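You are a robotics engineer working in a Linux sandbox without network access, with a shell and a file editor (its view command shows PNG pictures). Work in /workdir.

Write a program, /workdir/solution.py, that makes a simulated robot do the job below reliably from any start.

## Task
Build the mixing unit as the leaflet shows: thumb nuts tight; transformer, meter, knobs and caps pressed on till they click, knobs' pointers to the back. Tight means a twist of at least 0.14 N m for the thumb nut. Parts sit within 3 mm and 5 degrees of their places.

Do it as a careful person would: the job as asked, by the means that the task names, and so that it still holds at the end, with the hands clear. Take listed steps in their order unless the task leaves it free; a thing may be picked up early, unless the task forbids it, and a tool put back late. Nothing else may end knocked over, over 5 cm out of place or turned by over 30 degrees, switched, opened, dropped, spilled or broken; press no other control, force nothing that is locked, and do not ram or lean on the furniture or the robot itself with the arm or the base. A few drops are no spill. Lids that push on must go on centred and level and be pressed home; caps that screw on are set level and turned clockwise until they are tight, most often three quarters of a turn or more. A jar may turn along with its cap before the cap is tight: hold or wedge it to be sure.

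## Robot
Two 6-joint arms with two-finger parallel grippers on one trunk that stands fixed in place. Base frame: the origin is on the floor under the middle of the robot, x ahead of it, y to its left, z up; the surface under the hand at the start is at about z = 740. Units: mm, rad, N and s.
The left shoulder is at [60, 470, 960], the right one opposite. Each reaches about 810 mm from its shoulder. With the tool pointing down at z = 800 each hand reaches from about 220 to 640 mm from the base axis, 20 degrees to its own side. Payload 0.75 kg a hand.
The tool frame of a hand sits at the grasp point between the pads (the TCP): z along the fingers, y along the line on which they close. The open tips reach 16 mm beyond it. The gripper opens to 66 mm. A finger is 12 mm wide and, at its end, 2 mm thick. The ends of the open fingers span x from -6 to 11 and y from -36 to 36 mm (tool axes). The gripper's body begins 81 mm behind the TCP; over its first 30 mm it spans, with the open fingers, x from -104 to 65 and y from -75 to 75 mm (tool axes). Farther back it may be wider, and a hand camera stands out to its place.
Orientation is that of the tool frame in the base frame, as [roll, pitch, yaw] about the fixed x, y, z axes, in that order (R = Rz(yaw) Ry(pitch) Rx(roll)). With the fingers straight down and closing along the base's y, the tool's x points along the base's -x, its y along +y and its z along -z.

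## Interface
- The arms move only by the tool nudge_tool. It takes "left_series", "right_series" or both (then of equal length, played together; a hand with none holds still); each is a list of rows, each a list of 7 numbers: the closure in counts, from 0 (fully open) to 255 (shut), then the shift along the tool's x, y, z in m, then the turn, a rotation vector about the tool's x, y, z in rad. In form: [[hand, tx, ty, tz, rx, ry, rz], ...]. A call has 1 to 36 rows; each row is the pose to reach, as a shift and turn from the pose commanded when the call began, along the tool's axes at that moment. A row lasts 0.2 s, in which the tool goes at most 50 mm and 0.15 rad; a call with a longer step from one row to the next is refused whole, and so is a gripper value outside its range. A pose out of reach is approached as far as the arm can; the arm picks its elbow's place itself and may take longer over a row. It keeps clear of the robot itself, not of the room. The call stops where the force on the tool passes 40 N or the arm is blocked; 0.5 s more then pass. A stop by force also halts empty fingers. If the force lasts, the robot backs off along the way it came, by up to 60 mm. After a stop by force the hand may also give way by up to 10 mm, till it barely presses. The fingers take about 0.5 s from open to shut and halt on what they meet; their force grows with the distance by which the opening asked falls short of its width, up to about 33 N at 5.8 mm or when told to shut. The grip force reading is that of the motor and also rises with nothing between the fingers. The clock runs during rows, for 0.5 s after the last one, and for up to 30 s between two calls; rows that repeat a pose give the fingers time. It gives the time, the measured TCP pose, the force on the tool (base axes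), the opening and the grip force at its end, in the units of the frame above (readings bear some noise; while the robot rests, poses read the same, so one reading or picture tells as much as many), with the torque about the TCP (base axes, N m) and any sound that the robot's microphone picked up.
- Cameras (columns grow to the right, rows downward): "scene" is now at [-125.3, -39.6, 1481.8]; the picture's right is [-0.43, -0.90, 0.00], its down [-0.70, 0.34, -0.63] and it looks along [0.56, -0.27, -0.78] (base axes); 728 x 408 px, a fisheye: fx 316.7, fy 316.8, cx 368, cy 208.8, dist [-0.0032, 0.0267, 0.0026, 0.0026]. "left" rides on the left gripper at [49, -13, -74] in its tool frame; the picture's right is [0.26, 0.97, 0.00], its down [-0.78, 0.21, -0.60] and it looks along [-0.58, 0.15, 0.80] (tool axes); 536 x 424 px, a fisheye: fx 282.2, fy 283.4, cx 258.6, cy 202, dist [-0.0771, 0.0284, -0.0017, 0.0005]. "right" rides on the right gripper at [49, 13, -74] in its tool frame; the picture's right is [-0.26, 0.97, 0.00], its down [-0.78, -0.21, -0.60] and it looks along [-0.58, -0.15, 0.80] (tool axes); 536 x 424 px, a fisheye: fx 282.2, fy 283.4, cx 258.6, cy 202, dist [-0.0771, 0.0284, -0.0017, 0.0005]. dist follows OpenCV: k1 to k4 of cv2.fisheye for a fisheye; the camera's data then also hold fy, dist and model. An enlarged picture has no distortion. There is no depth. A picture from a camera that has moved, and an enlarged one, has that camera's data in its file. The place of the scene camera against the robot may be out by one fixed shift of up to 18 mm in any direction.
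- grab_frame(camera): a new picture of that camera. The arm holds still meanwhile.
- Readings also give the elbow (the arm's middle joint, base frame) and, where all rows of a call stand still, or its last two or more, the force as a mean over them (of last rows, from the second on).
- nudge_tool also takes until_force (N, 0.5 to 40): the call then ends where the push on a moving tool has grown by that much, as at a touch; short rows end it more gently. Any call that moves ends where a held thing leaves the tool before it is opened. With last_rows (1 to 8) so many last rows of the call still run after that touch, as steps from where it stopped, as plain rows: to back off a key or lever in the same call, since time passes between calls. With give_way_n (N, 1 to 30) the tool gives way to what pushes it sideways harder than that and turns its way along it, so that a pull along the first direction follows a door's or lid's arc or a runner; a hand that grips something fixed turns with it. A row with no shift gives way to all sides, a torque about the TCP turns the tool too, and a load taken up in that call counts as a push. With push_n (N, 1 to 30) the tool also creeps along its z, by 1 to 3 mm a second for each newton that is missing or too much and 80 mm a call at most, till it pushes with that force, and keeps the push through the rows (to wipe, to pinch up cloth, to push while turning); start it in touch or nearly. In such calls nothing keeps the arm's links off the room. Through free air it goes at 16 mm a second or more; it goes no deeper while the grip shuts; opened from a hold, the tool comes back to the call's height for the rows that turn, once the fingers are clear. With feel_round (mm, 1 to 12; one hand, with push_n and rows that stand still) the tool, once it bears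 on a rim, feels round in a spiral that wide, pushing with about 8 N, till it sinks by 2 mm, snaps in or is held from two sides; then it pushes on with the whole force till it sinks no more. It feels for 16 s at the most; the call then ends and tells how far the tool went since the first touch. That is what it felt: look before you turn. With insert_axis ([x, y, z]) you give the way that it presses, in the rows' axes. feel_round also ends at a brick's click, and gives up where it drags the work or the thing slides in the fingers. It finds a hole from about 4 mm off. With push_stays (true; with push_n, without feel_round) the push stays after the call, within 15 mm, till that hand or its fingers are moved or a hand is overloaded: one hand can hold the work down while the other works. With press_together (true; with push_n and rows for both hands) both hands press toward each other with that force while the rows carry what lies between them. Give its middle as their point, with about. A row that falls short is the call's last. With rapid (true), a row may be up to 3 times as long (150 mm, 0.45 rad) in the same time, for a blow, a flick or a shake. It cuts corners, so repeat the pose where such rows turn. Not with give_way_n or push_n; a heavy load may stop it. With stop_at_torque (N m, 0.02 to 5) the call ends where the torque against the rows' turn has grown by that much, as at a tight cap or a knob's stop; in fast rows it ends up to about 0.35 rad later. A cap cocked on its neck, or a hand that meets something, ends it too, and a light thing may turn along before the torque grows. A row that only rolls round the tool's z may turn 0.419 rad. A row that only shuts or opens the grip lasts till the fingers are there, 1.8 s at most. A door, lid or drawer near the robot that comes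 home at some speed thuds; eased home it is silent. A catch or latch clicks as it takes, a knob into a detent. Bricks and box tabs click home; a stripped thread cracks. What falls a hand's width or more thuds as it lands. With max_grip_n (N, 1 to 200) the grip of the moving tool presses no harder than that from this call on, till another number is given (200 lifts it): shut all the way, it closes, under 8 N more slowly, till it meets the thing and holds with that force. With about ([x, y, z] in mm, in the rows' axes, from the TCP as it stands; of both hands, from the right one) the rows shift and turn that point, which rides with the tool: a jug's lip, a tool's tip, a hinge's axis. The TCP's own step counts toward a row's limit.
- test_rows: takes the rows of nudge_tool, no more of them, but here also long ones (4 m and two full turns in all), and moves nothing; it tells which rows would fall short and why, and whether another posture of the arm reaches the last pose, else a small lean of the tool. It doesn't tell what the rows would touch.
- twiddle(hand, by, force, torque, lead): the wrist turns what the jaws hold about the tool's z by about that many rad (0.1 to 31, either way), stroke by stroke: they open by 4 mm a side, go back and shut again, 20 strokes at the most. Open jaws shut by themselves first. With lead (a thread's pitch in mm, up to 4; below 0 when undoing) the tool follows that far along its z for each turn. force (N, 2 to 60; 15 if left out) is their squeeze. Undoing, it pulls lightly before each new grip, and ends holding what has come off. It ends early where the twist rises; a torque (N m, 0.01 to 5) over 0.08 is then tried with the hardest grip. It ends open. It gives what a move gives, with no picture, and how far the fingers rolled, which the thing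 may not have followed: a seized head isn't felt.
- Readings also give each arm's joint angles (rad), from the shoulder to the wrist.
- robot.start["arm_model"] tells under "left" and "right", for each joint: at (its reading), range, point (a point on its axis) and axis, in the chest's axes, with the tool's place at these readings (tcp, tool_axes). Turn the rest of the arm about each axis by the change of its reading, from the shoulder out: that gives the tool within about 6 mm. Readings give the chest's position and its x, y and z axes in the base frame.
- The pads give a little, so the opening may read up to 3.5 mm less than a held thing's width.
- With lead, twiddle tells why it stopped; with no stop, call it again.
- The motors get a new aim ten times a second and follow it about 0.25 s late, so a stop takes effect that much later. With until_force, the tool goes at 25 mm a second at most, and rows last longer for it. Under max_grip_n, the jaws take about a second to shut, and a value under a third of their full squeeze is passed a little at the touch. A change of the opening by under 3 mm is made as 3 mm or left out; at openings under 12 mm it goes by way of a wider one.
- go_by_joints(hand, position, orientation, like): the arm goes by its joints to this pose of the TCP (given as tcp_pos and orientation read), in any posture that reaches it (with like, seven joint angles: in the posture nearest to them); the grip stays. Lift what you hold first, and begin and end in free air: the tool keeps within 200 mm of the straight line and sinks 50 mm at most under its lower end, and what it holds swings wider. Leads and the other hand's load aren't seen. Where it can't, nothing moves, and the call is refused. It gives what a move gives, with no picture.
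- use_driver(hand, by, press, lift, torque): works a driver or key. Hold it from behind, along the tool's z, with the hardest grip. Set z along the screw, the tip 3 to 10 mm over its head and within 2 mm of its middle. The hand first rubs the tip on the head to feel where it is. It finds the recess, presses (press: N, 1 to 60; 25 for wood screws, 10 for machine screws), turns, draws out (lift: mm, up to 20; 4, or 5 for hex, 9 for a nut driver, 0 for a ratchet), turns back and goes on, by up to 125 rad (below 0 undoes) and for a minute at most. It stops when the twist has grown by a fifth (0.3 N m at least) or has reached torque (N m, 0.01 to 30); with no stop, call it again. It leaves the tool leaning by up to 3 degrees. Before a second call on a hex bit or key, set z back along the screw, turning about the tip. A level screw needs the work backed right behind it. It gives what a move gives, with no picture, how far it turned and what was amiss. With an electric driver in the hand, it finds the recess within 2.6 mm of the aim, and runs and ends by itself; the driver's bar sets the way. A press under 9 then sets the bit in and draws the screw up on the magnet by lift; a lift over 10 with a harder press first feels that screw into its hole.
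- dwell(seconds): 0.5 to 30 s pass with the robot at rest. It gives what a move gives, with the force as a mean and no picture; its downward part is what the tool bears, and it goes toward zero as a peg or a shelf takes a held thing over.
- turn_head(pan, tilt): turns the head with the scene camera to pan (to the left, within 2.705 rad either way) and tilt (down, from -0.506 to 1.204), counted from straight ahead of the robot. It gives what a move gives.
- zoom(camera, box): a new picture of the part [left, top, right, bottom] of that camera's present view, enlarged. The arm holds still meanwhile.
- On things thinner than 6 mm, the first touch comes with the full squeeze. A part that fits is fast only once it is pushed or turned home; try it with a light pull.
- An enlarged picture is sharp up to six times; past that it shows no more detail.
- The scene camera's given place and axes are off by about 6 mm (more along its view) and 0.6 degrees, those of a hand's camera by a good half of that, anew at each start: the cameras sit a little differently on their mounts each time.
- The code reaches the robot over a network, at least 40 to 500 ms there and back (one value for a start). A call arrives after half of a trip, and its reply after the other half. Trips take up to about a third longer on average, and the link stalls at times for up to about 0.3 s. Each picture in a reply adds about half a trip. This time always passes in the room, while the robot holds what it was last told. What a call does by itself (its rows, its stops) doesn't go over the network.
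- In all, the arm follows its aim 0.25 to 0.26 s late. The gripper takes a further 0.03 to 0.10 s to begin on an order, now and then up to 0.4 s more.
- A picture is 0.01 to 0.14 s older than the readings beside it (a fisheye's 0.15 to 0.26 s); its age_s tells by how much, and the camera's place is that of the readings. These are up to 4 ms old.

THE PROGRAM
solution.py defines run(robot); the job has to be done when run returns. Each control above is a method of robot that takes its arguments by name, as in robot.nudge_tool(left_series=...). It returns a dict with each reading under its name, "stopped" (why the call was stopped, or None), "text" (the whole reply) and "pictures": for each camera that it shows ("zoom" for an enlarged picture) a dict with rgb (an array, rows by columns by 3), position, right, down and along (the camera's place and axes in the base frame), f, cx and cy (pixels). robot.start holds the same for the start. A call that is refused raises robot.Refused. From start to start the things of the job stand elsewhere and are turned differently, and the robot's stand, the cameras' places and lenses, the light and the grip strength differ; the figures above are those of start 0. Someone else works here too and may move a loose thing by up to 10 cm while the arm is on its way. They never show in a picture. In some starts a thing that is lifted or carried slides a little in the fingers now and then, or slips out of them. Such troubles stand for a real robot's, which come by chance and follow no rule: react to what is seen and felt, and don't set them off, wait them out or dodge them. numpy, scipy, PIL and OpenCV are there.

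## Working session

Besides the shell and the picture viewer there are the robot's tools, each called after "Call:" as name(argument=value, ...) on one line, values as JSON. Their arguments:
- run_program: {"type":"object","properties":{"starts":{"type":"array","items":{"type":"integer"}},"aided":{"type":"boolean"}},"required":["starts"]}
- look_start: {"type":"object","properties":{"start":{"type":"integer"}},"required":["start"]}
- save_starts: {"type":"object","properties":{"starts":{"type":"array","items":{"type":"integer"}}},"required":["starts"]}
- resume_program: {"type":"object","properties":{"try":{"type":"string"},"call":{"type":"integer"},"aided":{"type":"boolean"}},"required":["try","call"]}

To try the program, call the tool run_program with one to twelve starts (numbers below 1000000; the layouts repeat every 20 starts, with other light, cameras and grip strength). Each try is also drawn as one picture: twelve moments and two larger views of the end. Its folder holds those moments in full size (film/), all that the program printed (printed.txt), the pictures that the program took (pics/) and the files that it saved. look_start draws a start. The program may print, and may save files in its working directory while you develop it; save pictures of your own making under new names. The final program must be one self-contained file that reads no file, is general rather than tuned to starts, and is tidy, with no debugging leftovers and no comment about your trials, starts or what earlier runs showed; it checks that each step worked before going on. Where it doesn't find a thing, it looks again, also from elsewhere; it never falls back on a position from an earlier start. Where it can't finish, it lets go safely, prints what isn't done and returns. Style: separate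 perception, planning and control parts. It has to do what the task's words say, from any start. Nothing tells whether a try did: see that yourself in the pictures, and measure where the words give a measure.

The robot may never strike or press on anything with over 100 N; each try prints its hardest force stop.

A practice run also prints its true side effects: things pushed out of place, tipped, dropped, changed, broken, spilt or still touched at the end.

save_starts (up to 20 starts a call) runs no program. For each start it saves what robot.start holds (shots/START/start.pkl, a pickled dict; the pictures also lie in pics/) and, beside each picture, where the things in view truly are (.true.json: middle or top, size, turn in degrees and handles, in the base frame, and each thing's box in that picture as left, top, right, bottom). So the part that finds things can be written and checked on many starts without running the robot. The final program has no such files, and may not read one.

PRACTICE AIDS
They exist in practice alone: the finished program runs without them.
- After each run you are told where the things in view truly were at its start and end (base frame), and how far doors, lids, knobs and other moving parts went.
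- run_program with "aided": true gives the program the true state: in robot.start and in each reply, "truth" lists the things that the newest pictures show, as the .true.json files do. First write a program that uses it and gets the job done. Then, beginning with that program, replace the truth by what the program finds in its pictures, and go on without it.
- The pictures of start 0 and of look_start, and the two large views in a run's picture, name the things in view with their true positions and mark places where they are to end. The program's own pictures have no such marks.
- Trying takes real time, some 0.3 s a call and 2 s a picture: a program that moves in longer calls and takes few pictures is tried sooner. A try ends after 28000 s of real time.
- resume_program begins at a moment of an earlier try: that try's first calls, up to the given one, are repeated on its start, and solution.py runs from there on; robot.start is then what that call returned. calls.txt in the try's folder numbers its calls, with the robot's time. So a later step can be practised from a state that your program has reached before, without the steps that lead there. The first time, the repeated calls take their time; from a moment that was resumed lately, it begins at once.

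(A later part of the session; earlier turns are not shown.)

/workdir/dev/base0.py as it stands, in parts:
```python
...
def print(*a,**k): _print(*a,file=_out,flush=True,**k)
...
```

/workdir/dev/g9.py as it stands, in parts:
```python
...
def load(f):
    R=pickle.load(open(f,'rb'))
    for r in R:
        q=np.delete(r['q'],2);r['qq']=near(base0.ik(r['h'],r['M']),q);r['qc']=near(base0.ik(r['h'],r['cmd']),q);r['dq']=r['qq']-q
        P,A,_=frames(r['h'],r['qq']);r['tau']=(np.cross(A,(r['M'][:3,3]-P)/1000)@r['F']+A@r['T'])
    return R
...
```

```bash
cd /workdir && cat src/f_kinematics.py src/g_cameras.py src/h_control.py src/i_survey.py
```

```text
# =====================================================================================
# The arm's geometry, and the calibration that tells where a hand truly is
# =====================================================================================

UPPER_ARM, FOREARM, HAND, ELBOW_OFFSET = 305.9, 300.0, 199.8, 0.1965
JOINT_RANGE = np.array([[-3.054, 3.054], [-1.815, 1.222], [0.035, 3.107],
                        [-3.054, 3.054], [-1.833, 2.199], [-3.054, 3.054]])
DOWN = np.diag([-1.0, 1.0, -1.0])


def tool_axes(yaw, lean=0.0, towards=0.0):
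    """Fingers down and turned by yaw, then leaned so that the tips point towards a heading."""
    return rz(towards) @ ry(-lean) @ rz(yaw - towards) @ DOWN


class Linkage:
    """The joints of one arm, as its readings have them."""

    def __init__(self, name):
        self.sense = 1 if name == "right" else -1
        self.shoulder = np.array([60.0, -470.0 * self.sense, 960.0])

    def frames(self, q):
        """A point on each joint's axis, the axes, and the pose of the tool."""
        s = self.sense
        waist = rz(s * q[0])
        elbow = self.shoulder + waist @ ry(q[1] + ELBOW_OFFSET)[:, 2] * UPPER_ARM
        forearm = waist @ ry(q[1] + q[2])
        wrist = elbow + forearm[:, 2] * FOREARM
        hand = forearm @ rz(s * q[3]) @ ry(q[4])
        origins = np.array([self.shoulder, self.shoulder, elbow, wrist, wrist, wrist])
        axes = np.array([s * EZ, waist[:, 1], waist[:, 1], s * forearm[:, 2], hand[:, 1], s * hand[:, 2]])
        return origins, axes, pose(hand @ rz(s * q[5]), wrist + hand[:, 2] * HAND)

    def forward(self, q):
        return self.frames(q)[2]

    def wrist_offset(self, T):
        return T[:3, 3] - T[:3, 2] * HAND - self.shoulder

    def inverse(self, T):
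        """The joint angles for a pose; one out of reach gets the stretched arm."""
        w = self.wrist_offset(T)
        d = norm(w)
        bend = np.arccos(np.clip((d * d - UPPER_ARM ** 2 - FOREARM ** 2) / (2 * UPPER_ARM * FOREARM), -1, 1))
        rise = np.arccos(w[2] / d) - np.arctan2(FOREARM * np.sin(bend), UPPER_ARM + FOREARM * np.cos(bend))
        W = (rz(heading(w)) @ ry(rise + bend)).T @ T[:3, :3]
        s = self.sense
        return np.array([s * heading(w), rise - ELBOW_OFFSET, bend + ELBOW_OFFSET, s * heading(W[:, 2]),
                         np.arccos(np.clip(W[2, 2], -1, 1)), s * np.arctan2(W[2, 1], -W[2, 0])])

    def weight_levers(self, q):
        """About the torque, in N m, that the arm's own weight puts on each joint."""
        origins, axes, T = self.frames(q)
        masses = [(0.8, origins[1:3].mean(0), 2), (0.9, origins[2:4].mean(0), 3), (0.9, apply(T, (-15, 0, -110)), 6)]
        return sum(-9.81e-3 * mass * twists(origins, axes, centre)[2] * (np.arange(6) < joints)
                   for mass, centre, joints in masses)


class Calibration:
    """The errors between an arm's readings and the truth: of its foot, its joints, its sag and its hand."""

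    SPREAD = np.r_[[8, 8, 5], [0.01] * 3, [0.01, 0.015, 0.015, 0.03, 0.04, 0.04],
                   [1e-6, 0.001, 0.002, 0.01, 0.01, 1e-6], [3, 3, 2], [0.03] * 3]

    def __init__(self, linkage):
        self.linkage = linkage
        self.errors = np.zeros(len(self.SPREAD))

    def true_pose(self, q, errors=None):
        foot, offsets, sag, hand = (self.errors if errors is None else errors).reshape(4, 6)
        T = self.linkage.forward(q + offsets + sag * self.linkage.weight_levers(q)) @ pose(rot(hand[3:]), hand[:3])
        return shifted(turned(T, rot(foot[3:]), self.linkage.shoulder), foot[:3])

    def joints_for(self, T):
        read = T
        for _ in range(3):
            q = self.linkage.inverse(read)
            read = self.linkage.forward(q) @ inv(self.true_pose(q)) @ T
        return self.linkage.inverse(read)

    def learn(self, sightings, camera_in_tool):
        """Fits the errors to pairs of joint angles and true camera poses; gives each pair's misfit in mm."""
        def misfits(errors):
            return np.array([difference(self.true_pose(q, errors) @ camera_in_tool, camera)
                             for q, camera in sightings]) * (1, 1, 1, 250, 250, 250)

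        for scale in (np.inf, 10, 4, 2):
            r = misfits(self.errors)
            J = np.stack([(misfits(self.errors + d) - r).ravel() * 1e3 for d in np.diag(self.SPREAD) * 1e-3], 1)
            w = np.repeat(4 / (1 + (r ** 2).sum(1) / scale ** 2), 6)
            self.errors -= self.SPREAD * np.linalg.solve(J.T @ (J * w[:, None]) + np.eye(J.shape[1]),
                                                         J.T @ (w * r.ravel()) + self.errors / self.SPREAD)
        return np.linalg.norm(misfits(self.errors), axis=1)


# =====================================================================================
# Perception: the cameras, and where they truly are
# =====================================================================================


def given_pose(data):
    u, _, v = np.linalg.svd(np.c_[data["right"], data["down"], data["along"]])
    return pose(u @ v, data["position"])


class Camera:
    """The scene camera. Its correction turns the pose that the robot gives for it into the true one."""

    def __init__(self, robot, name):
        self.robot, self.name = robot, name
        self.correction = np.eye(4)
        self.blockers = []

    def _picture(self, data):
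        picture = Picture(data, self.correction @ given_pose(data))
        picture.blockers = list(self.blockers)
        return picture

    def _grab(self):
        return self.robot.grab_frame(camera=self.name)["pictures"][self.name]

    def wide(self):
        return self._picture(self._grab())

    def enlarged(self, wide, point, width):
        """The surroundings of a point in the newest wide picture, about width mm across."""
        half = max(width / 2 / norm(point - wide.camera[:3, 3]) * wide.f[0], 30)
        centre = np.clip(wide.project(point), 20, wide.size - 20)
        box = np.r_[np.maximum(centre - half, 0), np.minimum(centre + half, wide.size - 1)]
        return self._picture(self.robot.zoom(camera=self.name, box=box.astype(int).tolist())["pictures"]["zoom"])

    def correct(self, change, pictures):
        self.correction = change @ self.correction
        for picture in pictures:
            picture.camera = change @ picture.camera


class HandCamera(Camera):
    """The camera on a hand. It finds its own place on the hand from the fingers in its picture."""

    def __init__(self, robot, arm):
        super().__init__(robot, arm.name)
        self.arm = arm
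        self.given_mount = inv(arm.read) @ given_pose(robot.start["pictures"][arm.name])
        self.mount = self.given_mount

    def _grab(self):
        for _ in range(3):
            data = super()._grab()
            read = given_pose(data) @ inv(self.given_mount)
            moved = gap(read, self.arm.read)[0]
            self.arm.read = read
            if moved < 0.8:
                break
        tool = self.arm.tool
        self.correction = tool @ self.mount @ inv(given_pose(data))
        self.blockers = [(hand_shape(self.arm.opening), tool, 1.0)]
        return data

    def finger_view(self):
        """Pictures of the fingers in the frame of the tool, with the opening."""
        wide = self.wide()
        tool = self.arm.tool
        pictures = [wide, self.enlarged(wide, apply(tool, (0, 0, 0)), 40 + self.arm.opening)]
        for picture in pictures:
            picture.camera, picture.blockers = inv(tool) @ picture.camera, []
        return fingers_shape(self.arm.opening), pictures

    def find_mount(self, views):
        """Sets the mount from views of the fingers; gives how well they fit."""
        eye = self.mount[:3, 3]
        sigma = [4, 4, 4, 0.01, 0.01, 0.01]
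        shape, pictures = views[0]
        along = unit(-eye)
        T = max((fit_edges(shape, start, pictures[:1], sigma, (9, 6, 4, 3), eye, np.eye(4))
                 for depth in (-7, -2.5, 2.5, 7)
                 for start in slide_to_edges(shape, pose(p=along * depth), pictures[0], 30)),
                key=lambda f: f.score).T
        fits = [fit_edges(shape, T, pictures, sigma, (8, 5, 3), eye, np.eye(4)) for shape, pictures in views]
        weights = [np.linalg.inv(f.covariance) for f in fits]
        mean = np.linalg.solve(sum(weights), sum(w @ difference(f.T @ pose(p=eye), pose(p=eye))
                                                 for w, f in zip(weights, fits)))
        self.mount = inv(shifted(turned(np.eye(4), rot(mean[3:]), eye), mean[:3])) @ self.mount
        return min(f.score for f in fits)


# =====================================================================================
# Control: moving one soft arm to true poses
# =====================================================================================

STIFFNESS = np.array([90.0, 330.0, 300.0, 25.0, 130.0, 10.0])
ROW_SHIFT, ROW_TURN, MOST_ROWS = 48.0, 0.14, 36


class Arm:
    """One arm with its hand. Its joints stop short of their aims, so each move allows for that lag."""

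    def __init__(self, robot, name):
        self.robot, self.name = robot, name
        self.linkage = Linkage(name)
        self.calibration = Calibration(self.linkage)
        self.reply = robot.start
        self.read = self.aim = self._read_pose()
        self.closure = 0
        self.trim = np.zeros((2, 6))
        self.clicks = 0

    def reading(self, key):
        return self.reply[f"{self.name}_{key}"]

    def _read_pose(self):
        return pose(Rotation.from_euler("xyz", self.reading("orientation")).as_matrix(), self.reading("tcp_pos"))

    def _take(self, reply, aim):
        """Notes a reply; gives whether the call ran to its end."""
        self.reply = reply
        self.read = self._read_pose()
        self.aim = self.read if reply["stopped"] or aim is None else aim
        self.clicks += "click" in reply["text"].lower()
        return not reply["stopped"]

    @property
    def joints(self):
        return self.linkage.inverse(self.read)

    @property
    def tool(self):
        return self.calibration.true_pose(self.joints)

    @property
    def opening(self):
        return self.reading("opening")

    def lag(self, q, way):
        """Where each joint comes to rest against its aim when it moves this way (1, -1, or 0 for unknown)."""
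        reach = norm(self.linkage.wrist_offset(self.linkage.forward(q))[:2])
        middle = np.array([0, 4.5 + 0.0335 * reach, 5, 0, 0, 0]) * 1e-3
        friction = np.array([2.2, 4.5 + 0.018 * reach, 7, 4, 6, 3.5]) * 1e-3
        return middle - way * friction + ((1 + way) * self.trim[0] + (1 - way) * self.trim[1]) / 2

    def send(self, aims, **options):
        """Runs rows to these commanded poses, with more rows where a step is too long."""
        path = [self.aim]
        for T in aims:
            shift, turn = gap(T, path[-1])
            n = int(max(shift / ROW_SHIFT, turn / ROW_TURN)) + 1
            path += [blend(path[-1], T, k / n) for k in range(1, n + 1)]
        for first in range(1, len(path), MOST_ROWS):
            chunk = path[first:first + MOST_ROWS]
            rows = [[int(self.closure), *(D[:3, 3] / 1000).tolist(), *rotvec(D).tolist()]
                    for D in inv(self.aim) @ np.array(chunk)]
            if not self._take(self.robot.nudge_tool(**{f"{self.name}_series": rows}, **options), chunk[-1]):
                return False
        return True

    def swing(self, q):
        """Goes through free air by the joints."""
        way = np.tanh((q - self.joints) / 0.05)
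        aim = self.linkage.forward(q - self.lag(q, way))
        return self._take(self.robot.go_by_joints(
            hand=self.name, position=aim[:3, 3].tolist(),
            orientation=Rotation.from_matrix(aim[:3, :3]).as_euler("xyz").tolist(),
            like=np.insert(q, 2, 0.0).tolist()), aim)

    def follow(self, path, slack=np.full(6, 1e-3), extra=0.0, learn=True, **options):
        """Leads the joints along a path; a joint with less than its slack to go keeps its aim."""
        last = self.joints
        lag = last - self.linkage.inverse(self.aim)
        aims = []
        way = np.zeros(6)
        for q in path:
            moves = np.abs(q - last) > slack / len(path)
            way = np.where(moves, np.sign(q - last), way)
            before, lag = lag, np.where(moves, self.lag(q, way), lag)
            if not aims and np.abs(lag - before).max() > 0.008:
                aims.append(last - lag)
            aims.append(q - lag + extra * (way != 0))
            last = q
        done = self.send([self.linkage.forward(q) for q in aims + aims[-1:]], **options)
        if done and learn:
            miss = self.joints - last
            self.trim = np.clip(self.trim + 0.7 * miss * np.array([way > 0, way < 0]), -0.03, 0.03)
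        return done

    def glide(self, T, stride=25.0, tilt=0.008, point=(0, 0, 12), **options):
        """Goes straight to a true pose. The wrist may stay off by tilt; the given point of the tool may not."""
        start, q = self.tool, self.joints
        shift, turn = gap(T, start)
        shares = np.linspace(0, 1, int(max(shift / stride, turn * 250 / stride)) + 2)[1:]
        path = np.array([self.calibration.joints_for(blend(start, T, share)) for share in shares])
        spared = (q - path[-1])[3:] * (np.abs(q - path[-1])[3:] < tilt * np.array([1, 0.4, 1]))
        origins, axes, read = self.linkage.frames(path[-1])
        J = twists(origins, axes, apply(read, point))[:3]
        made_up = np.linalg.solve(J[:, :3].T @ J[:, :3] + 100 * np.eye(3), -J[:, :3].T @ J[:, 3:] @ spared)
        path += shares[:, None] * np.r_[made_up, spared]
        return self.follow(path, np.array([0.5, 1.2, 0.8, 1, 1, 1]) * 1e-3, **options)

    def miss(self, T, point=(0, 0, 12)):
        """How far a point of the tool is from where it is at pose T."""
        return apply(self.tool, point) - apply(T, point)

    def descend(self, T, heights, **options):
        """Comes down on a true pose by way of these heights over it, setting itself right at each."""
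        return all(self.glide(shifted(T, EZ * height), **options) for height in heights)

    def open_to(self, opening):
        self.closure = int(np.clip(round(255 * (1 - opening / FULL_OPENING)), 0, 255))
        return self.send([self.aim] * 3)

    def shut(self):
        self.open_to(0.0)
        return self.opening


# =====================================================================================
# Perception: the survey of the table from the head
# =====================================================================================

FIXTURES = {"case": (CASE, (179.4, 259.2), CASE_RIM), "board": (BOARD, (150, 210), BOARD_THICKNESS),
            "panel": (PANEL, (180, 260), PANEL_THICKNESS)}
FLAT = [5, 5, 0.05, 1e-4, 1e-4, 0.03]


def nearest_first(pictures, point):
    """The pictures that show a point, the one with it nearest to its middle first."""
    return sorted((p for p in pictures if p.inside(p.project(point), -80)),
                  key=lambda p: norm(p.project(point) - p.size / 2))


def find_mat(wide):
    fits = [locate(MAT, T, [wide], [12, 12, 12, 0.012, 0.012, 0.03], 4)
            for T in rectangles_in(wide, MAT_TOP, MAT_SIZE, (450, -250), 750, cell=5.0)]
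    return max(fits, key=lambda f: f.score)


def find_fixture(name, wide, tiles, mat, sigma):
    """The best fit of the case, the board or the panel that lies anywhere on the mat."""
    shape, size, rim = FIXTURES[name]
    level = mat[2, 3]
    fits = []
    for T in rectangles_in(wide, level + rim, size, mat[:3, 3], 560, keep=5, cell=4.0):
        for half_turn in (0, np.pi):
            start = shifted(T, -rim * EZ) @ pose(rz(half_turn))
            views = nearest_first(tiles, start[:3, 3])
            if views:
                fits.append(locate(shape, start, views, sigma, 12))
            if fits and fits[-1].score > 0.8:
                return fits[-1]
    return max(fits, key=lambda f: f.score, default=None)


def levelling(resting, eye):
    """The change of the world that puts these sizes and poses level on top of the mat."""
    points = np.vstack([apply(T, [(i * size[0] / 2, j * size[1] / 2, 0) for i in (1, -1) for j in (1, -1)])
                        for size, T in resting])
    middle = points.mean(0)
    normal = np.linalg.svd(points - middle)[2][2]
    change = turned(np.eye(4), turn_onto(normal * np.sign(normal[2]), EZ), eye)
    return shifted(change, EZ * (MAT_TOP - apply(change, middle)[2]))


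def laid_flat(T, level=MAT_TOP):
    return flat_pose(T[0, 3], T[1, 3], level, heading(T[:, 0]))
```

```bash
cd /workdir && cat src/k_planning.py src/m_bench.py dev/tail.py dev/lib.py dev/e7.py dev/build.py dev/lay.py
```

```text
# =====================================================================================
# Planning: what an arm can reach without touching anything, and the way there
# =====================================================================================

WRIST_REACH = 596.0


def grid(*axes):
    return np.stack(np.meshgrid(*axes), -1).reshape(-1, len(axes))


def finger_skin():
    """Rows of x, z and outward distance that cover a finger."""
    rows = []
    for z in (TIP, 14, 10, 5, 0, -7, -15, -25, -35, -46, -58, -70):
        front = np.interp(z, (-81, -46, -30, TIP), (22, 28, 18.3, 9.1))
        back = np.interp(z, (-50, TIP), (-25, -1))
        thick = np.interp(z, (-30, TIP), (18.4, 1.6))
        rows += [(x, z, outward) for x in np.linspace(back, front, 3 if z > -10 else 5) for outward in (0, thick)]
    return np.array(rows)


FINGER_SKIN = finger_skin()
HAND_SKIN = np.vstack([grid(np.linspace(-104, 65, 13), np.linspace(-75, 75, 11), [-81]),
                       grid(np.linspace(-104, 65, 7), [-75, 75], [-111]),
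                       grid([-104, 65], np.linspace(-50, 50, 5), [-111]),
                       grid([38, 63], [-25, 0, 25], [-64])])


def finger_points(opening):
    return np.hstack([finger_point(side, opening, *FINGER_SKIN.T) for side in (1, -1)]).T


def distance_to(obstacles, points, near=60.0):
    """The least distance from the points to the obstacles, up to near."""
    least = near
    for shape, T in obstacles:
        local = (points - T[:3, 3]) @ T[:3, :3]
        close = local[((local > shape.bounds[0] - least) & (local < shape.bounds[1] + least)).all(1)]
        if len(close):
            least = min(least, shape.distance(close).min())
    return least


def arm_room(arm, T, obstacles, near=30.0):
    """The room left round the body of the hand and the forearm when the tool is at T."""
    elbow, wrist = arm.linkage.frames(arm.linkage.inverse(T))[0][2:4]
    links = np.vstack([np.linspace(elbow, wrist, 13), np.linspace(wrist, apply(T, (0, 0, -125)), 4)])
    return min(distance_to(obstacles, apply(T, HAND_SKIN), near), distance_to(obstacles, links, near + 38) - 38)


def finger_room(T, opening, obstacles, near=30.0):
    return distance_to(obstacles, apply(T, finger_points(opening)), near)


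def joint_room(arm, T):
    """How far, in rad, a pose is from the ends of the joints' ranges; negative where it is out of reach."""
    spare = WRIST_REACH - norm(arm.linkage.wrist_offset(T))
    if spare < 0:
        return spare
    q = arm.linkage.inverse(T)
    return min((q - JOINT_RANGE[:, 0]).min() - 0.1, (JOINT_RANGE[:, 1] - q).min() - 0.1, q[4] - 0.3, 1.7 - abs(q[3]))


def is_free(arm, T, opening, obstacles, room):
    return (joint_room(arm, T) > 0 and arm_room(arm, T, obstacles, room) >= room
            and finger_room(T, opening, obstacles, room) >= room)


def bearing(arm, point):
    return heading(point - arm.linkage.shoulder)


def view_pose(mount, point, distance, R, through=(14, 0, 16)):
    """The tool's pose at which its camera sees a point from this far, in line with a point of the tool."""
    eye = mount[:3, 3]
    return pose(R, point - R @ (eye + unit(through - eye) * distance))


def drawn_in(arm, towards, radius, height):
    return pose(tool_axes(towards), (arm.linkage.shoulder + rz(towards) @ (radius, 0, 0)) * (1, 1, 0) + EZ * height)


def way_room(arm, start, goal, obstacles, load):
    """The least room along the joints' straight way between two poses."""
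    a, b = arm.linkage.inverse(start), arm.linkage.inverse(goal)
    shift, turn = gap(start, goal)
    carried = np.vstack([finger_points(arm.opening), *load])
    return min(min(arm_room(arm, T, obstacles), distance_to(obstacles, apply(T, carried), 30))
               for T in map(arm.linkage.forward, np.linspace(a, b, int(max(shift / 25, turn / 0.15)) + 3)))


def route(arm, goal, obstacles, load=()):
    """Poses that lead from where the arm is to the goal, as clear of the obstacles as its ends are."""
    start = arm.tool
    needed = min(20, *(0.7 * way_room(arm, T, T, obstacles, load) for T in (start, goal)))
    raised = [shifted(T, EZ * max(890 - T[2, 3], 0)) for T in (start, goal)]
    raised = [T if joint_room(arm, T) > 0 else end for T, end in zip(raised, (start, goal))]
    near = [drawn_in(arm, bearing(arm, T[:3, 3]), 270, 960) for T in (start, goal)]
    middle = drawn_in(arm, arm.linkage.sense * 50 * DEG, 400, 950)
    choices = [[], raised[1:], raised[:1], raised, [middle], [raised[0], middle, raised[1]], near[:1], near[1:], near,
               [raised[0], *near, raised[1]]]
    best = (-np.inf, None)
    for stops in choices:
        poses = [start, *stops, goal]
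        room = min(way_room(arm, a, b, obstacles, load) for a, b in zip(poses, poses[1:]))
        best = max(best, (room, poses[1:]), key=lambda item: item[0])
        if room >= needed:
            break
    return best[1] if best[0] > min(needed, 3) - 1e-6 else None


def calibration_views(arm, mount, targets, obstacles, count):
    """Pairs of a target's name and a pose that sees it, in postures as unlike each other as can be."""
    random = np.random.default_rng(0)
    views = []
    for _ in range(500):
        name = random.choice(list(targets))
        point = targets[name][:3, 3] + EZ * 15
        ahead = bearing(arm, point)
        R = tool_axes(ahead + random.uniform(-2.6, 2.6), random.uniform(0, 40 * DEG), random.uniform(-np.pi, np.pi))
        T = view_pose(mount, point, random.uniform(200, 330), R)
        steep = unit(apply(T, mount[:3, 3]) - point)[2] > 0.62
        if steep and is_free(arm, T, FULL_OPENING, obstacles, 45):
            views.append((name, T))
    joints = np.array([arm.linkage.inverse(T) for _, T in views]) * (2, 2, 1.5, 1, 1, 0.4)
    chosen = [int(np.linalg.norm(joints - joints.mean(0), axis=1).argmin())]
    while len(chosen) < min(count, len(views)):
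        chosen.append(int(np.linalg.norm(joints[:, None] - joints[chosen], axis=2).min(1).argmax()))
    return [views[i] for i in chosen]


# =====================================================================================
# The bench: the robot's arms and cameras, and what is known about the things on the table
# =====================================================================================


class Trouble(Exception):
    """A step did not go as planned; it may be tried again."""


class Bench:
    def __init__(self, robot):
        self.robot = robot
        self.left, self.right = Arm(robot, "left"), Arm(robot, "right")
        self.arms = (self.left, self.right)
        self.head = Camera(robot, "scene")
        self.camera = {arm.name: HandCamera(robot, arm) for arm in self.arms}
        self.parked = set()
        self.mat = None
        self.fixtures = {}
        self.parts = []

    def obstacles(self, *without):
        things = [(FIXTURES[name][0], T) for name, T in self.fixtures.items() if name not in without]
        things += [(part.kind.shape, part.T) for part in self.parts if part.T is not None and part not in without]
        return [(ROOM, self.mat), (STAND, np.eye(4))] + things

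    def park_pose(self, arm):
        return drawn_in(arm, (-60 if arm is self.left else -100) * DEG, 185, 1000)

    def park(self, arm):
        if arm.name not in self.parked:
            if self.mat is None:
                for T in (drawn_in(arm, bearing(arm, arm.tool[:3, 3]), 185, 1000), self.park_pose(arm)):
                    arm.swing(arm.linkage.inverse(T))
            else:
                self.travel(arm, self.park_pose(arm), alone=False)
            self.parked.add(arm.name)

    def travel(self, arm, goal, without=(), load=(), alone=True):
        """Takes a hand through free air to a pose, with the other arm out of the way."""
        if alone:
            self.park(self.left if arm is self.right else self.right)
        self.parked.discard(arm.name)
        stops = route(arm, goal, self.obstacles(*without), load)
        if stops is None:
            raise Trouble("there is no free way for the arm")
        for T in stops:
            if not arm.swing(arm.calibration.joints_for(T)):
                raise Trouble("the arm was stopped on its way")

    def set_up(self):
        for arm in self.arms:
            self.park(arm)
        self.map_table()
        for arm in self.arms:
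            self.calibrate(arm)

    def head_pictures(self, wide):
        return [self.head.enlarged(wide, apply(self.mat, (-20, y, 0)), 400) for y in (-350, -100, 150, 400)]

    def map_table(self):
        """Finds the mat and the three large things on it, and levels the head's camera by them."""
        for head in (None, (-0.3, 0.9), (-0.6, 0.8), (0.1, 0.8)):
            if head:
                self.robot.turn_head(pan=head[0], tilt=head[1])
            wide = self.head.wide()
            mat = find_mat(wide)
            if mat.score < 0.7:
                continue
            self.mat = mat.T
            tiles = self.head_pictures(wide)
            resting = [(MAT_SIZE, fit_edges(MAT, mat.T, tiles, [12, 12, 12, 0.012, 0.012, 0.03], (12, 8, 5, 3)).T)]
            change = levelling(resting, wide.camera[:3, 3])
            self.head.correct(change, [wide, *tiles])
            mat = change @ resting[0][1]
            fits = {name: find_fixture(name, wide, tiles, mat, [5, 5, 2, 0.005, 0.005, 0.03]) for name in FIXTURES}
            if any(fit is None or fit.score < 0.55 for fit in fits.values()):
                continue
            resting = [(MAT_SIZE, mat)] + [(FIXTURES[name][1], fit.T) for name, fit in fits.items()]
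            change = levelling(resting, wide.camera[:3, 3])
            self.head.correct(change, [wide, *tiles])
            self.mat = laid_flat(change @ mat)
            for name, fit in fits.items():
                T = laid_flat(change @ fit.T)
                self.fixtures[name] = fit_edges(FIXTURES[name][0], T, nearest_first(tiles, T[:3, 3]), FLAT, (4, 3)).T
            return tiles
        raise Trouble("the mat, the case, the board or the panel is not to be seen")

    def calibrate(self, arm):
        """Learns where the hand's camera sits, and where the hand truly is, from looks at the large things."""
        camera = self.camera[arm.name]
        views = calibration_views(arm, camera.mount, self.fixtures, self.obstacles(), 10)
        self.travel(arm, views[0][1])
        fingers = []
        for opening in (46, 30, 14):
            arm.open_to(opening)
            fingers.append(camera.finger_view())
        log('mount', camera.find_mount(fingers), difference(camera.mount, camera.given_mount) * [1, 1, 1, 1e3, 1e3, 1e3])
        arm.open_to(0)
        sightings = []
        for name, T in views:
            self.travel(arm, T)
            wide = camera.wide()
            sure = len(sightings) >= 3
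            fit = locate(FIXTURES[name][0], self.fixtures[name], [wide], [8, 8, 8, 0.05, 0.05, 0.05],
                         20 if sure else 45, (0,) if sure else (-0.05, 0, 0.05), wide.camera[:3, 3])
            log(name, round(fit.score, 2), difference(fit.T, self.fixtures[name]) * [1, 1, 1, 1e3, 1e3, 1e3], arm.joints)
            if fit.score > 0.5:
                sightings.append((arm.joints, self.fixtures[name] @ inv(fit.T) @ wide.camera))
                misfits = arm.calibration.learn(sightings, camera.mount)
        log(misfits, (arm.calibration.errors.reshape(4, 6) * [[1, 1, 1, 1e3, 1e3, 1e3], [1e3] * 6, [1e3] * 6, [1, 1, 1, 1e3, 1e3, 1e3]]).round(1).tolist())


# ---- dev harness ----
import pickle, time, sys, os, io, traceback
np.set_printoptions(precision=2, suppress=True, linewidth=170)
_out = open('out.txt', 'w')
T0 = time.time()
def log(*a):
    import builtins
    builtins.print(f'[{RB.n if RB else 0} {time.time()-T0:.0f}s]', *a, file=_out, flush=True)
RB = None
class Rob:
    def __init__(s, r):
        s.r = r; s.start = r.start; s.Refused = r.Refused; s.n = 0; s.truth = {}; s.note(r.start); s.shots = []
    def note(s, reply):
        s.lasttruth = reply.get('truth') or getattr(s, 'lasttruth', [])
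    def __getattr__(s, k):
        f = getattr(s.r, k)
        def call(**kw):
            s.n += 1
            r = f(**kw); s.note(r)
            ex = [l for l in r['text'].split('\n') if not l.startswith(('left', 'right', 'chest', 'head', 't:', 'stops so', 'every row'))]
            if ex and k not in ('grab_frame', 'zoom'): log('   >>', k, ' | '.join(ex)[:400])
            return r
        return call
def wrapped(robot):
    global RB
    RB = Rob(robot); return RB
def truth(name): return [t for t in RB.lasttruth if t['name'] == name]
def dump(name, obj): pickle.dump(obj, open(name, 'wb'))
def plain(p): return dict(rgb=p.rgb, f=p.f[0], fy=p.f[1], cx=p.centre[0], cy=p.centre[1], dist=p.dist, model='fisheye' if p.dist is not None else None, camera=p.camera.copy())
def overlay(p, items, name):
    im = np.ascontiguousarray(p.rgb[..., ::-1]).copy()
    for k, (shape, T) in enumerate(items):
        for u in Outline(shape, T, p, 3000).pixels: cv2.circle(im, (int(u[0]*16), int(u[1]*16)), 9, [(255,0,255),(0,255,255),(255,255,0)][k%3], -1, cv2.LINE_AA, 4)
    cv2.imwrite(name, im)
def _known():
    g = globals(); d = {k: v for k, v in g.items() if isinstance(v, type) and v.__module__ == Shape.__module__ or (k.isupper() and type(v).__name__ in ('Shape', 'Kind'))}
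    d['ROBOT'] = RB; return d
def checkpoint(name, obj):
    ids = {id(v): k for k, v in _known().items()}
    class P(pickle.Pickler):
        def persistent_id(s, o): return ids.get(id(o))
    with open(name + '.ck', 'wb') as f: P(f).dump((RB.n, obj))
    log('CHECKPOINT', name, 'call', RB.n)
def restore(path):
    d = _known()
    class U(pickle.Unpickler):
        def persistent_load(s, k): return d[k]
    RB.n, obj = U(open(path, 'rb')).load(); return obj
import pickle,sys,os,time,json
import glob
for _f in sorted(glob.glob('/workdir/src/*.py')):
    exec(compile(open(_f).read(),_f,'exec'))
np.set_printoptions(precision=2,suppress=True,linewidth=170)
from mont import mont
def camof(p):
    R=np.c_[p['right'],p['down'],p['along']];u,_,v=np.linalg.svd(R);return pose(u@v,p['position'])
def overlay(p,items,scale=1,box=None):
    im=cv2.resize(np.ascontiguousarray(p.rgb[...,::-1]),None,fx=scale,fy=scale,interpolation=cv2.INTER_CUBIC)
    for k,(shape,T) in enumerate(items):
        o=Outline(shape,T,p,3000)
        for u in (o.pixels+.5)*scale-.5: cv2.circle(im,(int(u[0]*16),int(u[1]*16)),10,[(255,0,255),(0,255,255),(255,255,0)][k%3],-1,cv2.LINE_AA,4)
    return im
def paramfit(build,par,free,obs,iters=6,reach=(6,4,3,3,3,3)):
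    """obs: list of [T,[pictures]] ; joint fit of the shape's numbers and the poses"""
    par=dict(par)
    for it in range(iters):
        S=build(par);Ss=[build({**par,k:par[k]+1e-3}) for k in free];n=len(free)
        H=np.eye(n+6*len(obs))*1e-3;b=np.zeros(len(H));sc=[]
        for i,(T,pics) in enumerate(obs):
            for p in pics:
                o=Outline(S,T,p,3000)
                if not len(o.index): continue
                o.find_edges(reach[it]);e,w=o.misfit(T,max(1.6,reach[it]*.7));eye=apply(inv(T),p.camera[:3,3]);sc.append(w.mean())
                Jp=np.stack([((p.project(apply(T,s.edge_points(eye)[o.index]))-o.pixels)*o.normals).sum(1)*1e3 if len(s.rows)==len(S.rows) else 0*e for s in Ss],1)
                J=np.c_[Jp,o.jacobian(T,T[:3,3])];ix=np.r_[:n,n+6*i:n+6*i+6]
                H[np.ix_(ix,ix)]+=J.T@(J*w[:,None]);b[ix]+=J.T@(w*e)
        H[:n,:n]+=np.eye(n)*.5
        d=np.linalg.solve(H,b)
        for k,v in zip(free,d): par[k]+=v
        for i,ob in enumerate(obs):
            s=d[n+6*i:n+6*i+6];ob[0]=shifted(turned(ob[0],rot(s[3:]),ob[0][:3,3]),s[:3])
    sg=np.sqrt(np.diag(np.linalg.inv(H)))[:n]*.5
    print(' '.join(f'{k}={par[k]:.2f}({s:.2f})' for k,s in zip(free,sg)));print('scores',np.array(sc))
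    return par
def unplain(d): return Picture(d,d['camera'])
def run(robot):
    robot = wrapped(robot); b = Bench(robot)
    for arm in b.arms: b.park(arm)
    tiles = b.map_table(); keep = dict(tiles=[plain(p) for p in tiles], mat=b.mat, fixtures=b.fixtures, truth=robot.lasttruth, views=[])
    all_truth = {(t['name'], tuple(t['centre'])): t for t in robot.start['truth']}
    for y in (-350, 150, 400):
        b.head.enlarged(b.head.wide(), apply(b.mat, (-20, y, 0)), 300); all_truth.update({(t['name'], tuple(t['centre'])): t for t in robot.lasttruth})
    keep['truth'] = list(all_truth.values())
    for arm in b.arms: b.calibrate(arm)
    checkpoint('setup', b)
    tb = [t for t in keep['truth'] if t['name'] == 'circuit board'][0]; tp = [t for t in keep['truth'] if t['name'] == 'mixing unit panel'][0]
    a = (np.array(tb['centre']) * (1, 1, 0), np.array(tp['centre']) * (1, 1, 0)); c = (b.fixtures['board'][:3, 3] * (1, 1, 0), b.fixtures['panel'][:3, 3] * (1, 1, 0))
    R = rz(heading(c[1] - c[0]) - heading(a[1] - a[0])); W = pose(R, c[0] - R @ a[0]); keep['W'] = W
    rng = np.random.default_rng(int(tb['centre'][0] + tb['centre'][1]))
    todo = [t for t in keep['truth'] if t['name'] in ('thumb nut', 'gain knob', 'fader cap', 'level meter', 'copper transformer', 'master knob')]
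    for t in sorted(todo, key=lambda t: t['centre'][1]):
        X = apply(W, t['centre']); arm = b.left if X[1] > -20 else b.right; cam = b.camera[arm.name]
        if not t['tilt'] and t['name'] in ('thumb nut', 'gain knob', 'fader cap') and rng.random() < .5: continue
        for k in range(3 if t['tilt'] else 1):
            for _ in range(200):
                T = view_pose(cam.mount, X, 135, tool_axes(rng.uniform(-np.pi, np.pi), rng.uniform(0, .4), rng.uniform(-np.pi, np.pi)))
                if is_free(arm, T, 45, b.obstacles(), 18) and T[2, 3] > 800: break
            else: log('no view', t); continue
            try:
                b.travel(arm, T)
            except Exception as e: log('ERR', repr(e)); continue
            if arm.opening < 40: arm.open_to(45)
            w = cam.wide(); z = cam.enlarged(w, X, 60)
            keep['views'].append(dict(t=t, X=X, wide=plain(w), zoom=plain(z), tool=arm.tool, opening=arm.opening, miss=difference(arm.tool, T)))
    dump('keep.pkl', keep); log('done')
"""build.py [dev tail files...] : concatenates src/*.py (+ tails) into solution.py"""
import glob,sys
parts=[open(f).read().rstrip('\n') for f in sorted(glob.glob('/workdir/src/*.py'))+sys.argv[1:]]
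open('/workdir/solution.py','w').write('\n\n\n'.join(parts)+'\n')
import json,glob,pickle,numpy as np
ab={'circuit board':'B','mixing unit panel':'P','copper transformer':'T','level meter':'M','gain knob':'k','master knob':'K','fader cap':'c','thumb nut':'n'}
for s in range(20):
    T={}
    for c in ('scene','left','right'):
        j=json.load(open(f'/workdir/shots/{s}/pics/000_{c}.true.json'))
        for t in j['things']:
            T[(t['name'],tuple(t['centre']))]=t
    out=[]
    for (n,c),t in sorted(T.items()):
        if n in ab: out.append(f"{ab[n]}({c[0]:.0f},{c[1]:.0f}"+(f",t{t['tilt']}" if t['tilt'] else '')+(f",y{t['yaw']:.0f}" if t['tilt'] and ab[n] in 'M' else '')+")")
    print(s,' '.join(out))
```

View /workdir/start0/pics/000_scene.png

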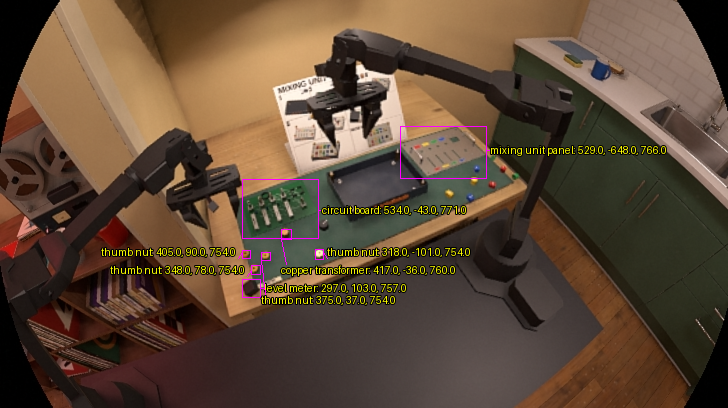

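```bash
cd /workdir && git add -A src dev/*.py >/dev/null 2>&1; git commit -qm "core infrastructure" ; ls runs/010_start46 runs/010_start46/film; head -20 runs/010_start46/out.txt | cut -c1-400; head -8 runs/010_start46/calls.txt | cut -c1-400; python3 dev/lay.py
```

```text
runs/010_start46:
calls.txt
film
film.png
keep.pkl
out.txt
pics
printed.txt
setup.ck
solution.py

runs/010_start46/film:
00_0s.png
01_9s.png
02_12s.png
03_25s.png
04_44s.png
05_55s.png
06_75s.png
07_85s.png
08_105s.png
09_120s.png
10_144s.png
11_158s.png
[1 1s]    >> go_by_joints stopped (left hand): the force on the tool passed its limit at 40 N (the readings are from after the stop); the commanded pose is now the measured one
[25 20s] mount 0.9201451924872371 [-1.07  0.89  6.76  2.57 12.98  1.84]
[28 22s] board 0.78 [-7.04 13.27 -7.42 35.53 32.45  4.37] [ 0.98  0.95  0.79 -0.33  1.07  0.75]
[31 25s] board 0.78 [-2.1   1.41 -0.63  2.76 13.74 -1.59] [ 0.96  0.56  1.4  -0.4   0.82 -0.2 ]
[33 27s] board 0.79 [-2.09 -2.12 -0.66 -4.11  6.87 -5.03] [0.84 0.6  1.24 0.06 0.68 2.02]
[36 30s] board 0.78 [-1.38  0.5  -1.14  4.19  8.53 -0.43] [ 1.07  0.88  0.67 -0.52  1.19  2.94]
[39 33s] board 0.8 [ -0.46  -0.77  -0.94  -4.12 -13.34  -2.77] [ 0.94  0.74  1.   -0.42  1.12 -1.34]
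[42 36s] board 0.81 [-0.05 -0.12 -0.27  0.63 -4.07 -1.5 ] [ 0.83  0.68  1.01  0.01  1.2  -0.17]
[45 38s] board 0.79 [ 0.35  0.15 -0.11 -5.3  -3.52  4.31] [ 1.16  0.97  0.57 -0.49  1.55  0.46]
[47 41s] board 0.79 [-0.49 -0.39 -0.34  1.8   3.49  2.79] [ 0.88  0.85  0.73 -0.02  1.14  1.86]
[49 43s] board 0.79 [ 1.43  0.58  0.49  1.02 -2.05 -1.6 ] [ 1.02  0.97  0.61 -0.27  1.3   1.17]
[52 45s] board 0.79 [-0.21  0.26 -0.41 -1.19  1.85  1.36] [ 1.02  0.61  1.32 -0.43  0.93  0.26]
[52 46s] [0.87 2.19 0.67 1.43 3.59 1.03 1.4  1.15 1.13 0.52] [[-2.0, -1.1, -3.3, 0.1, 2.2, 0.6], [-0.6, 5.8, -9.3, -5.2, -36.8, 2.7], [0.0, -0.6, -0.7, 1.0, 0.4, 0.0], [-0.9, 0.5, -1.9, -5.0, -4.6, -1.5]]
[64 55s] mount 0.8299603693736347 [-3.07 -2.89  1.03  0.98 11.28 -7.13]
[67 58s] case 0.75 [ -7.94  -0.66  -2.68 -11.37 -29.46  10.86] [ 0.13  0.29  1.64  0.23  1.32 -0.2 ]
[69 60s] board 0.78 [-2.39 19.14  2.34 65.02 -1.4  26.89] [ 1.09  0.97  0.62 -0.53  1.4   2.01]
[73 64s] panel 0.98 [ -7.25  -2.55   1.3  -11.39  -1.17   3.86] [-0.81  0.74  1.01  0.44  1.51 -2.71]
[75 66s] case 0.78 [ 0.06  1.58  3.1   4.24 -3.04  4.27] [ 0.9  -0.17  2.25 -0.56  0.82  1.84]
[79 70s] panel 0.96 [-1.7   0.46 -0.01 -5.29 -2.79  3.33] [-0.42  0.76  1.03  0.1   1.38  2.33]
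[83 74s] board 0.81 [-0.99  1.26 -0.53  3.27  3.97  7.88] [ 0.94  0.53  1.47 -0.67  0.78 -1.3 ]
1 1.2 s go_by_joints
2 3.2 s go_by_joints
3 5.2 s go_by_joints
4 8.9 s go_by_joints
5 9.1 s grab_frame
6 9.6 s zoom
7 9.8 s zoom
8 10.1 s zoom
0 B(534,-43) T(417,-36) c(297,-589) c(309,-694) c(340,-536) c(416,-797,t23) k(307,-810,t90) k(349,-784) k(350,-646) k(391,-692) M(297,103,t112,y-176) P(529,-648) n(318,-101) n(348,78) n(375,37) n(405,90)
1 B(534,57) T(443,221,t90) c(346,-622) c(373,-670) c(387,-439) c(410,-487) k(273,-499,t90) k(292,-702) k(301,-657) k(332,-469) M(358,116,t90,y151) P(529,-548) n(296,85) n(317,-38) n(389,204,t90) n(395,23)
2 B(584,57) T(362,188) c(321,-633,t90) c(406,-489) c(410,-662) k(344,-518) k(399,-602) k(441,-554) k(460,-674) M(452,191,t90,y114) K(429,-16) P(579,-548) n(348,114) n(360,-16) n(373,36) n(426,79)
3 B(534,107) T(350,260,t90) c(298,-498) c(305,-612) c(315,-552) c(331,-398) k(347,-506) k(358,-445) k(390,-633) k(414,-394) M(386,104,t90,y-3) P(529,-498) n(315,155) n(382,195) n(385,57) n(426,149)
4 B(534,57) T(270,151,t90) c(297,-493) c(330,-649) c(337,-517) c(408,-582) k(297,-440) k(389,-676) k(389,-488) k(404,-638) M(366,105,t90,y146) P(529,-548) n(300,-30) n(330,59) n(335,181) n(454,186)
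5 B(584,107) T(385,194) c(377,-490) c(398,-438) c(401,-652) c(457,-504) k(343,-565) k(352,-625) k(446,-540) k(453,-400) M(435,218,t90,y-9) P(579,-498) n(350,75) n(351,233) n(380,29) n(391,238)
6 B(534,-43) T(296,-14) c(294,-544) c(379,-658) c(384,-727) c(404,-776) k(270,-790,t86) k(303,-677) k(340,-604) k(389,-533) M(445,99,t107,y-153) P(529,-648) n(372,-57) n(381,52) n(424,-54) n(510,103,t90)
7 B(534,7) T(416,-15) c(295,-633) c(301,-564) c(335,-512) c(403,-703) k(304,-733) k(336,-642) k(393,-503) k(402,-620) M(339,137,t90,y-114) P(529,-598) n(292,27) n(341,-411) n(400,156) n(406,92)
8 B(534,57) T(396,183) c(284,-452,t37) c(298,-564) c(358,-550) c(380,-666) k(292,-629) k(338,-455) k(378,-604) k(411,-496) M(377,93,t90,y-95) P(529,-548) n(294,29) n(307,78) n(323,146) n(457,201,t16)
9 B(534,57) T(432,115) c(280,-528) c(335,-568) c(347,-443) c(352,-483) k(317,-672) k(389,-433) k(399,-591) k(403,-637) M(291,208,t90,y-108) P(529,-548) n(321,8) n(396,205) n(415,10) n(528,225)
10 B(534,107) T(332,65) c(296,-493) c(362,-413) c(400,-567) c(401,-403) k(324,-613) k(380,-503) k(394,-615) k(411,-463) M(403,236,t90,y177) P(529,-498) n(323,162) n(338,105) n(390,139) n(411,86)
11 B(484,107) T(371,195) c(264,-596) c(306,-643,t34) c(312,-506) c(349,-469) k(264,-511) k(265,-655,t86) k(269,-558) k(346,-572) M(372,119,t90,y-35) P(479,-498) n(293,176) n(300,259,t90) n(323,103) n(414,251,t38)
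12 B(534,-43) T(376,-49) c(282,-659,t36) c(341,-594) c(345,-636) c(402,-660) k(303,-560) k(338,-703) k(350,-753) k(384,-568) M(445,100,t76,y-35) P(529,-648) n(293,7) n(300,49) n(359,104,t90) n(429,-12)
13 B(534,57) T(361,150) c(291,-544) c(313,-465) c(321,-683) c(400,-490) k(291,-589) k(366,-632) k(411,-452) k(413,-605) M(342,-31,t90,y-82) P(529,-548) n(290,9) n(303,173) n(392,205) n(408,24)
14 B(584,7) T(375,67) c(332,-512,t46) c(432,-685) c(450,-732) c(452,-627) k(340,-682) k(360,-573) k(380,-609) k(421,-523) M(457,-31,t90,y72) P(579,-598) n(328,-29,t90) n(356,22) n(388,141) n(448,71)
15 B(534,157) T(408,110) c(301,-367) c(354,-556) c(358,-513) c(369,-383) k(307,-584) k(362,-333) k(397,-519) k(414,-388) M(341,338,t90,y75) P(529,-448) n(306,110) n(359,280) n(383,172) n(440,303,t90)
16 B(584,57) T(423,184) c(323,-554,t90) c(354,-433) c(377,-707,t90) c(396,-630) k(375,-568) k(423,-577) k(439,-433) k(454,-656) M(478,189,t90,y-9) P(579,-548) n(340,36) n(359,158) n(412,39) n(483,70)
17 B(534,-43) T(294,-41) c(325,-580) c(376,-537) c(398,-785) c(408,-737) k(293,-537) k(297,-718) k(348,-625) k(399,-600) M(342,78,t90,y105) P(529,-648) n(299,31) n(334,-80) n(377,-96) n(406,-45)
18 B(534,57) T(391,186) c(294,-601) c(341,-500) c(352,-571) c(377,-448) k(305,-674) k(306,-520) k(311,-466) k(368,-659) M(310,-19,t90,y-173) P(529,-548) n(325,204,t90) n(350,39) n(401,72) n(468,203,t90)
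19 B(534,107) T(305,48) c(296,-406) c(349,-558) c(398,-569) c(417,-648,t27) k(267,-516,t90) k(296,-461) k(332,-616) k(379,-501) M(312,249,t109,y160) P(529,-498) n(332,194) n(357,88) n(416,124) n(512,240)bash: git: command not found
```

View /workdir/runs/010_start46/film.png

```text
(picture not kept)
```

```bash
cd /workdir && python3 - <<'E'
import pickle,numpy as np
np.set_printoptions(precision=2,suppress=True,linewidth=170)
for s in range(20):
    d=pickle.load(open(f'shots/{s}/start.pkl','rb'))
    print(s,np.array(d['left_tcp_pos']),np.array(d['left_orientation']),np.array(d['right_tcp_pos']),np.array(d['right_orientation']), d.get('head pan, tilt'))
E
cat runs/010_start46/printed.txt | tail -5
```

```text
0 [343.8  85.6 995.2] [ 3.14 -0.01 -3.14] [ 352.2 -224.2 1081.1] [-3.13 -0.01 -3.14] [-0.45, 0.894]
1 [ 302.6  182.8 1092.7] [ 3.13 -0.01  3.14] [ 323.9 -141.6 1045.7] [-3.13 -0.01 -3.14] [0.021, 0.909]
2 [ 352.2  225.1 1069.4] [ 3.13 -0.01  3.14] [ 329.7 -125.  1024.9] [-3.13 -0.01 -3.14] [-0.25, 0.934]
3 [ 303.4  181.2 1083.2] [ 3.13 -0.01  3.14] [ 282.5  -54.9 1042.4] [-3.13 -0.01 -3.14] [-0.077, 1.201]
4 [ 322.1  145.4 1031.5] [ 3.13 -0.01 -3.14] [341.9 -85.5 992.7] [-3.13 -0.01 -3.14] [-0.532, 0.675]
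5 [ 349.9  228.4 1022.6] [ 3.13 -0.01  3.14] [ 286.2  -37.9 1043.1] [-3.13 -0.01 -3.14] [0.108, 1.147]
6 [ 331.5  119.8 1051.5] [ 3.13 -0.01  3.14] [ 450.9 -294.5  999.1] [-3.14 -0.01 -3.14] [-0.326, 1.201]
7 [ 278.7   71.3 1068.9] [ 3.13 -0.01  3.14] [ 381.6 -166.7  964.9] [-3.13 -0.01 -3.14] [-0.752, 0.73]
8 [ 312.6  166.4 1093.1] [ 3.13 -0.01  3.14] [ 341.1  -88.7 1024.8] [-3.13 -0.01 -3.14] [-0.178, 0.593]
9 [ 316.4  157.3 1075.4] [ 3.13 -0.01  3.14] [343.6 -77.7 964.4] [-3.13 -0.01 -3.14] [-0.147, 1.201]
10 [ 376.3  234.8 1043.5] [ 3.13 -0.01  3.14] [ 284.8  -45.7 1040.2] [-3.13 -0.01 -3.14] [-0.003, 0.988]
11 [ 311.6  279.1 1066.2] [ 3.13 -0.01  3.14] [349.7 -43.6 995.3] [-3.13 -0.01 -3.14] [-0.25, 1.201]
12 [ 329.   126.5 1012.4] [ 3.13 -0.01  3.14] [ 270.6 -100.6 1068. ] [-3.13 -0.01 -3.14] [-0.794, 0.714]
13 [ 321.9  145.  1061.2] [ 3.13 -0.01  3.14] [ 335.8 -108.7 1023.2] [-3.13 -0.01 -3.14] [-0.414, 1.201]
14 [ 315.9  158.6 1042.4] [ 3.13 -0.01  3.14] [ 310.6 -167.2 1059.5] [-3.13 -0.01 -3.14] [-0.719, 0.942]
15 [ 291.6  300.1 1088.5] [ 3.13 -0.01  3.14] [ 399.7 -591.7  954.3] [ 3.13 -0.03  3.14] [-0.194, 0.627]
16 [ 318.3  153.4 1055. ] [ 3.13 -0.01  3.14] [ 387.9 -151.1  964.5] [-3.13 -0.01 -3.14] [-0.628, 0.724]
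17 [ 341.    94.3 1036.6] [ 3.13 -0.01  3.14] [ 357.5 -215.7 1025.2] [-3.13 -0.01 -3.14] [-0.672, 1.201]
18 [ 323.2  141.9 1042.4] [ 3.13 -0.01  3.14] [ 329.1 -126.7 1033.7] [-3.13 -0.01 -3.14] [-0.225, 1.119]
19 [ 310.1  277.9 1035.6] [ 3.13 -0.01  3.14] [349.5 -40.6 963.6] [-3.13 -0.01 -3.13] [-0.436, 1.201]
```

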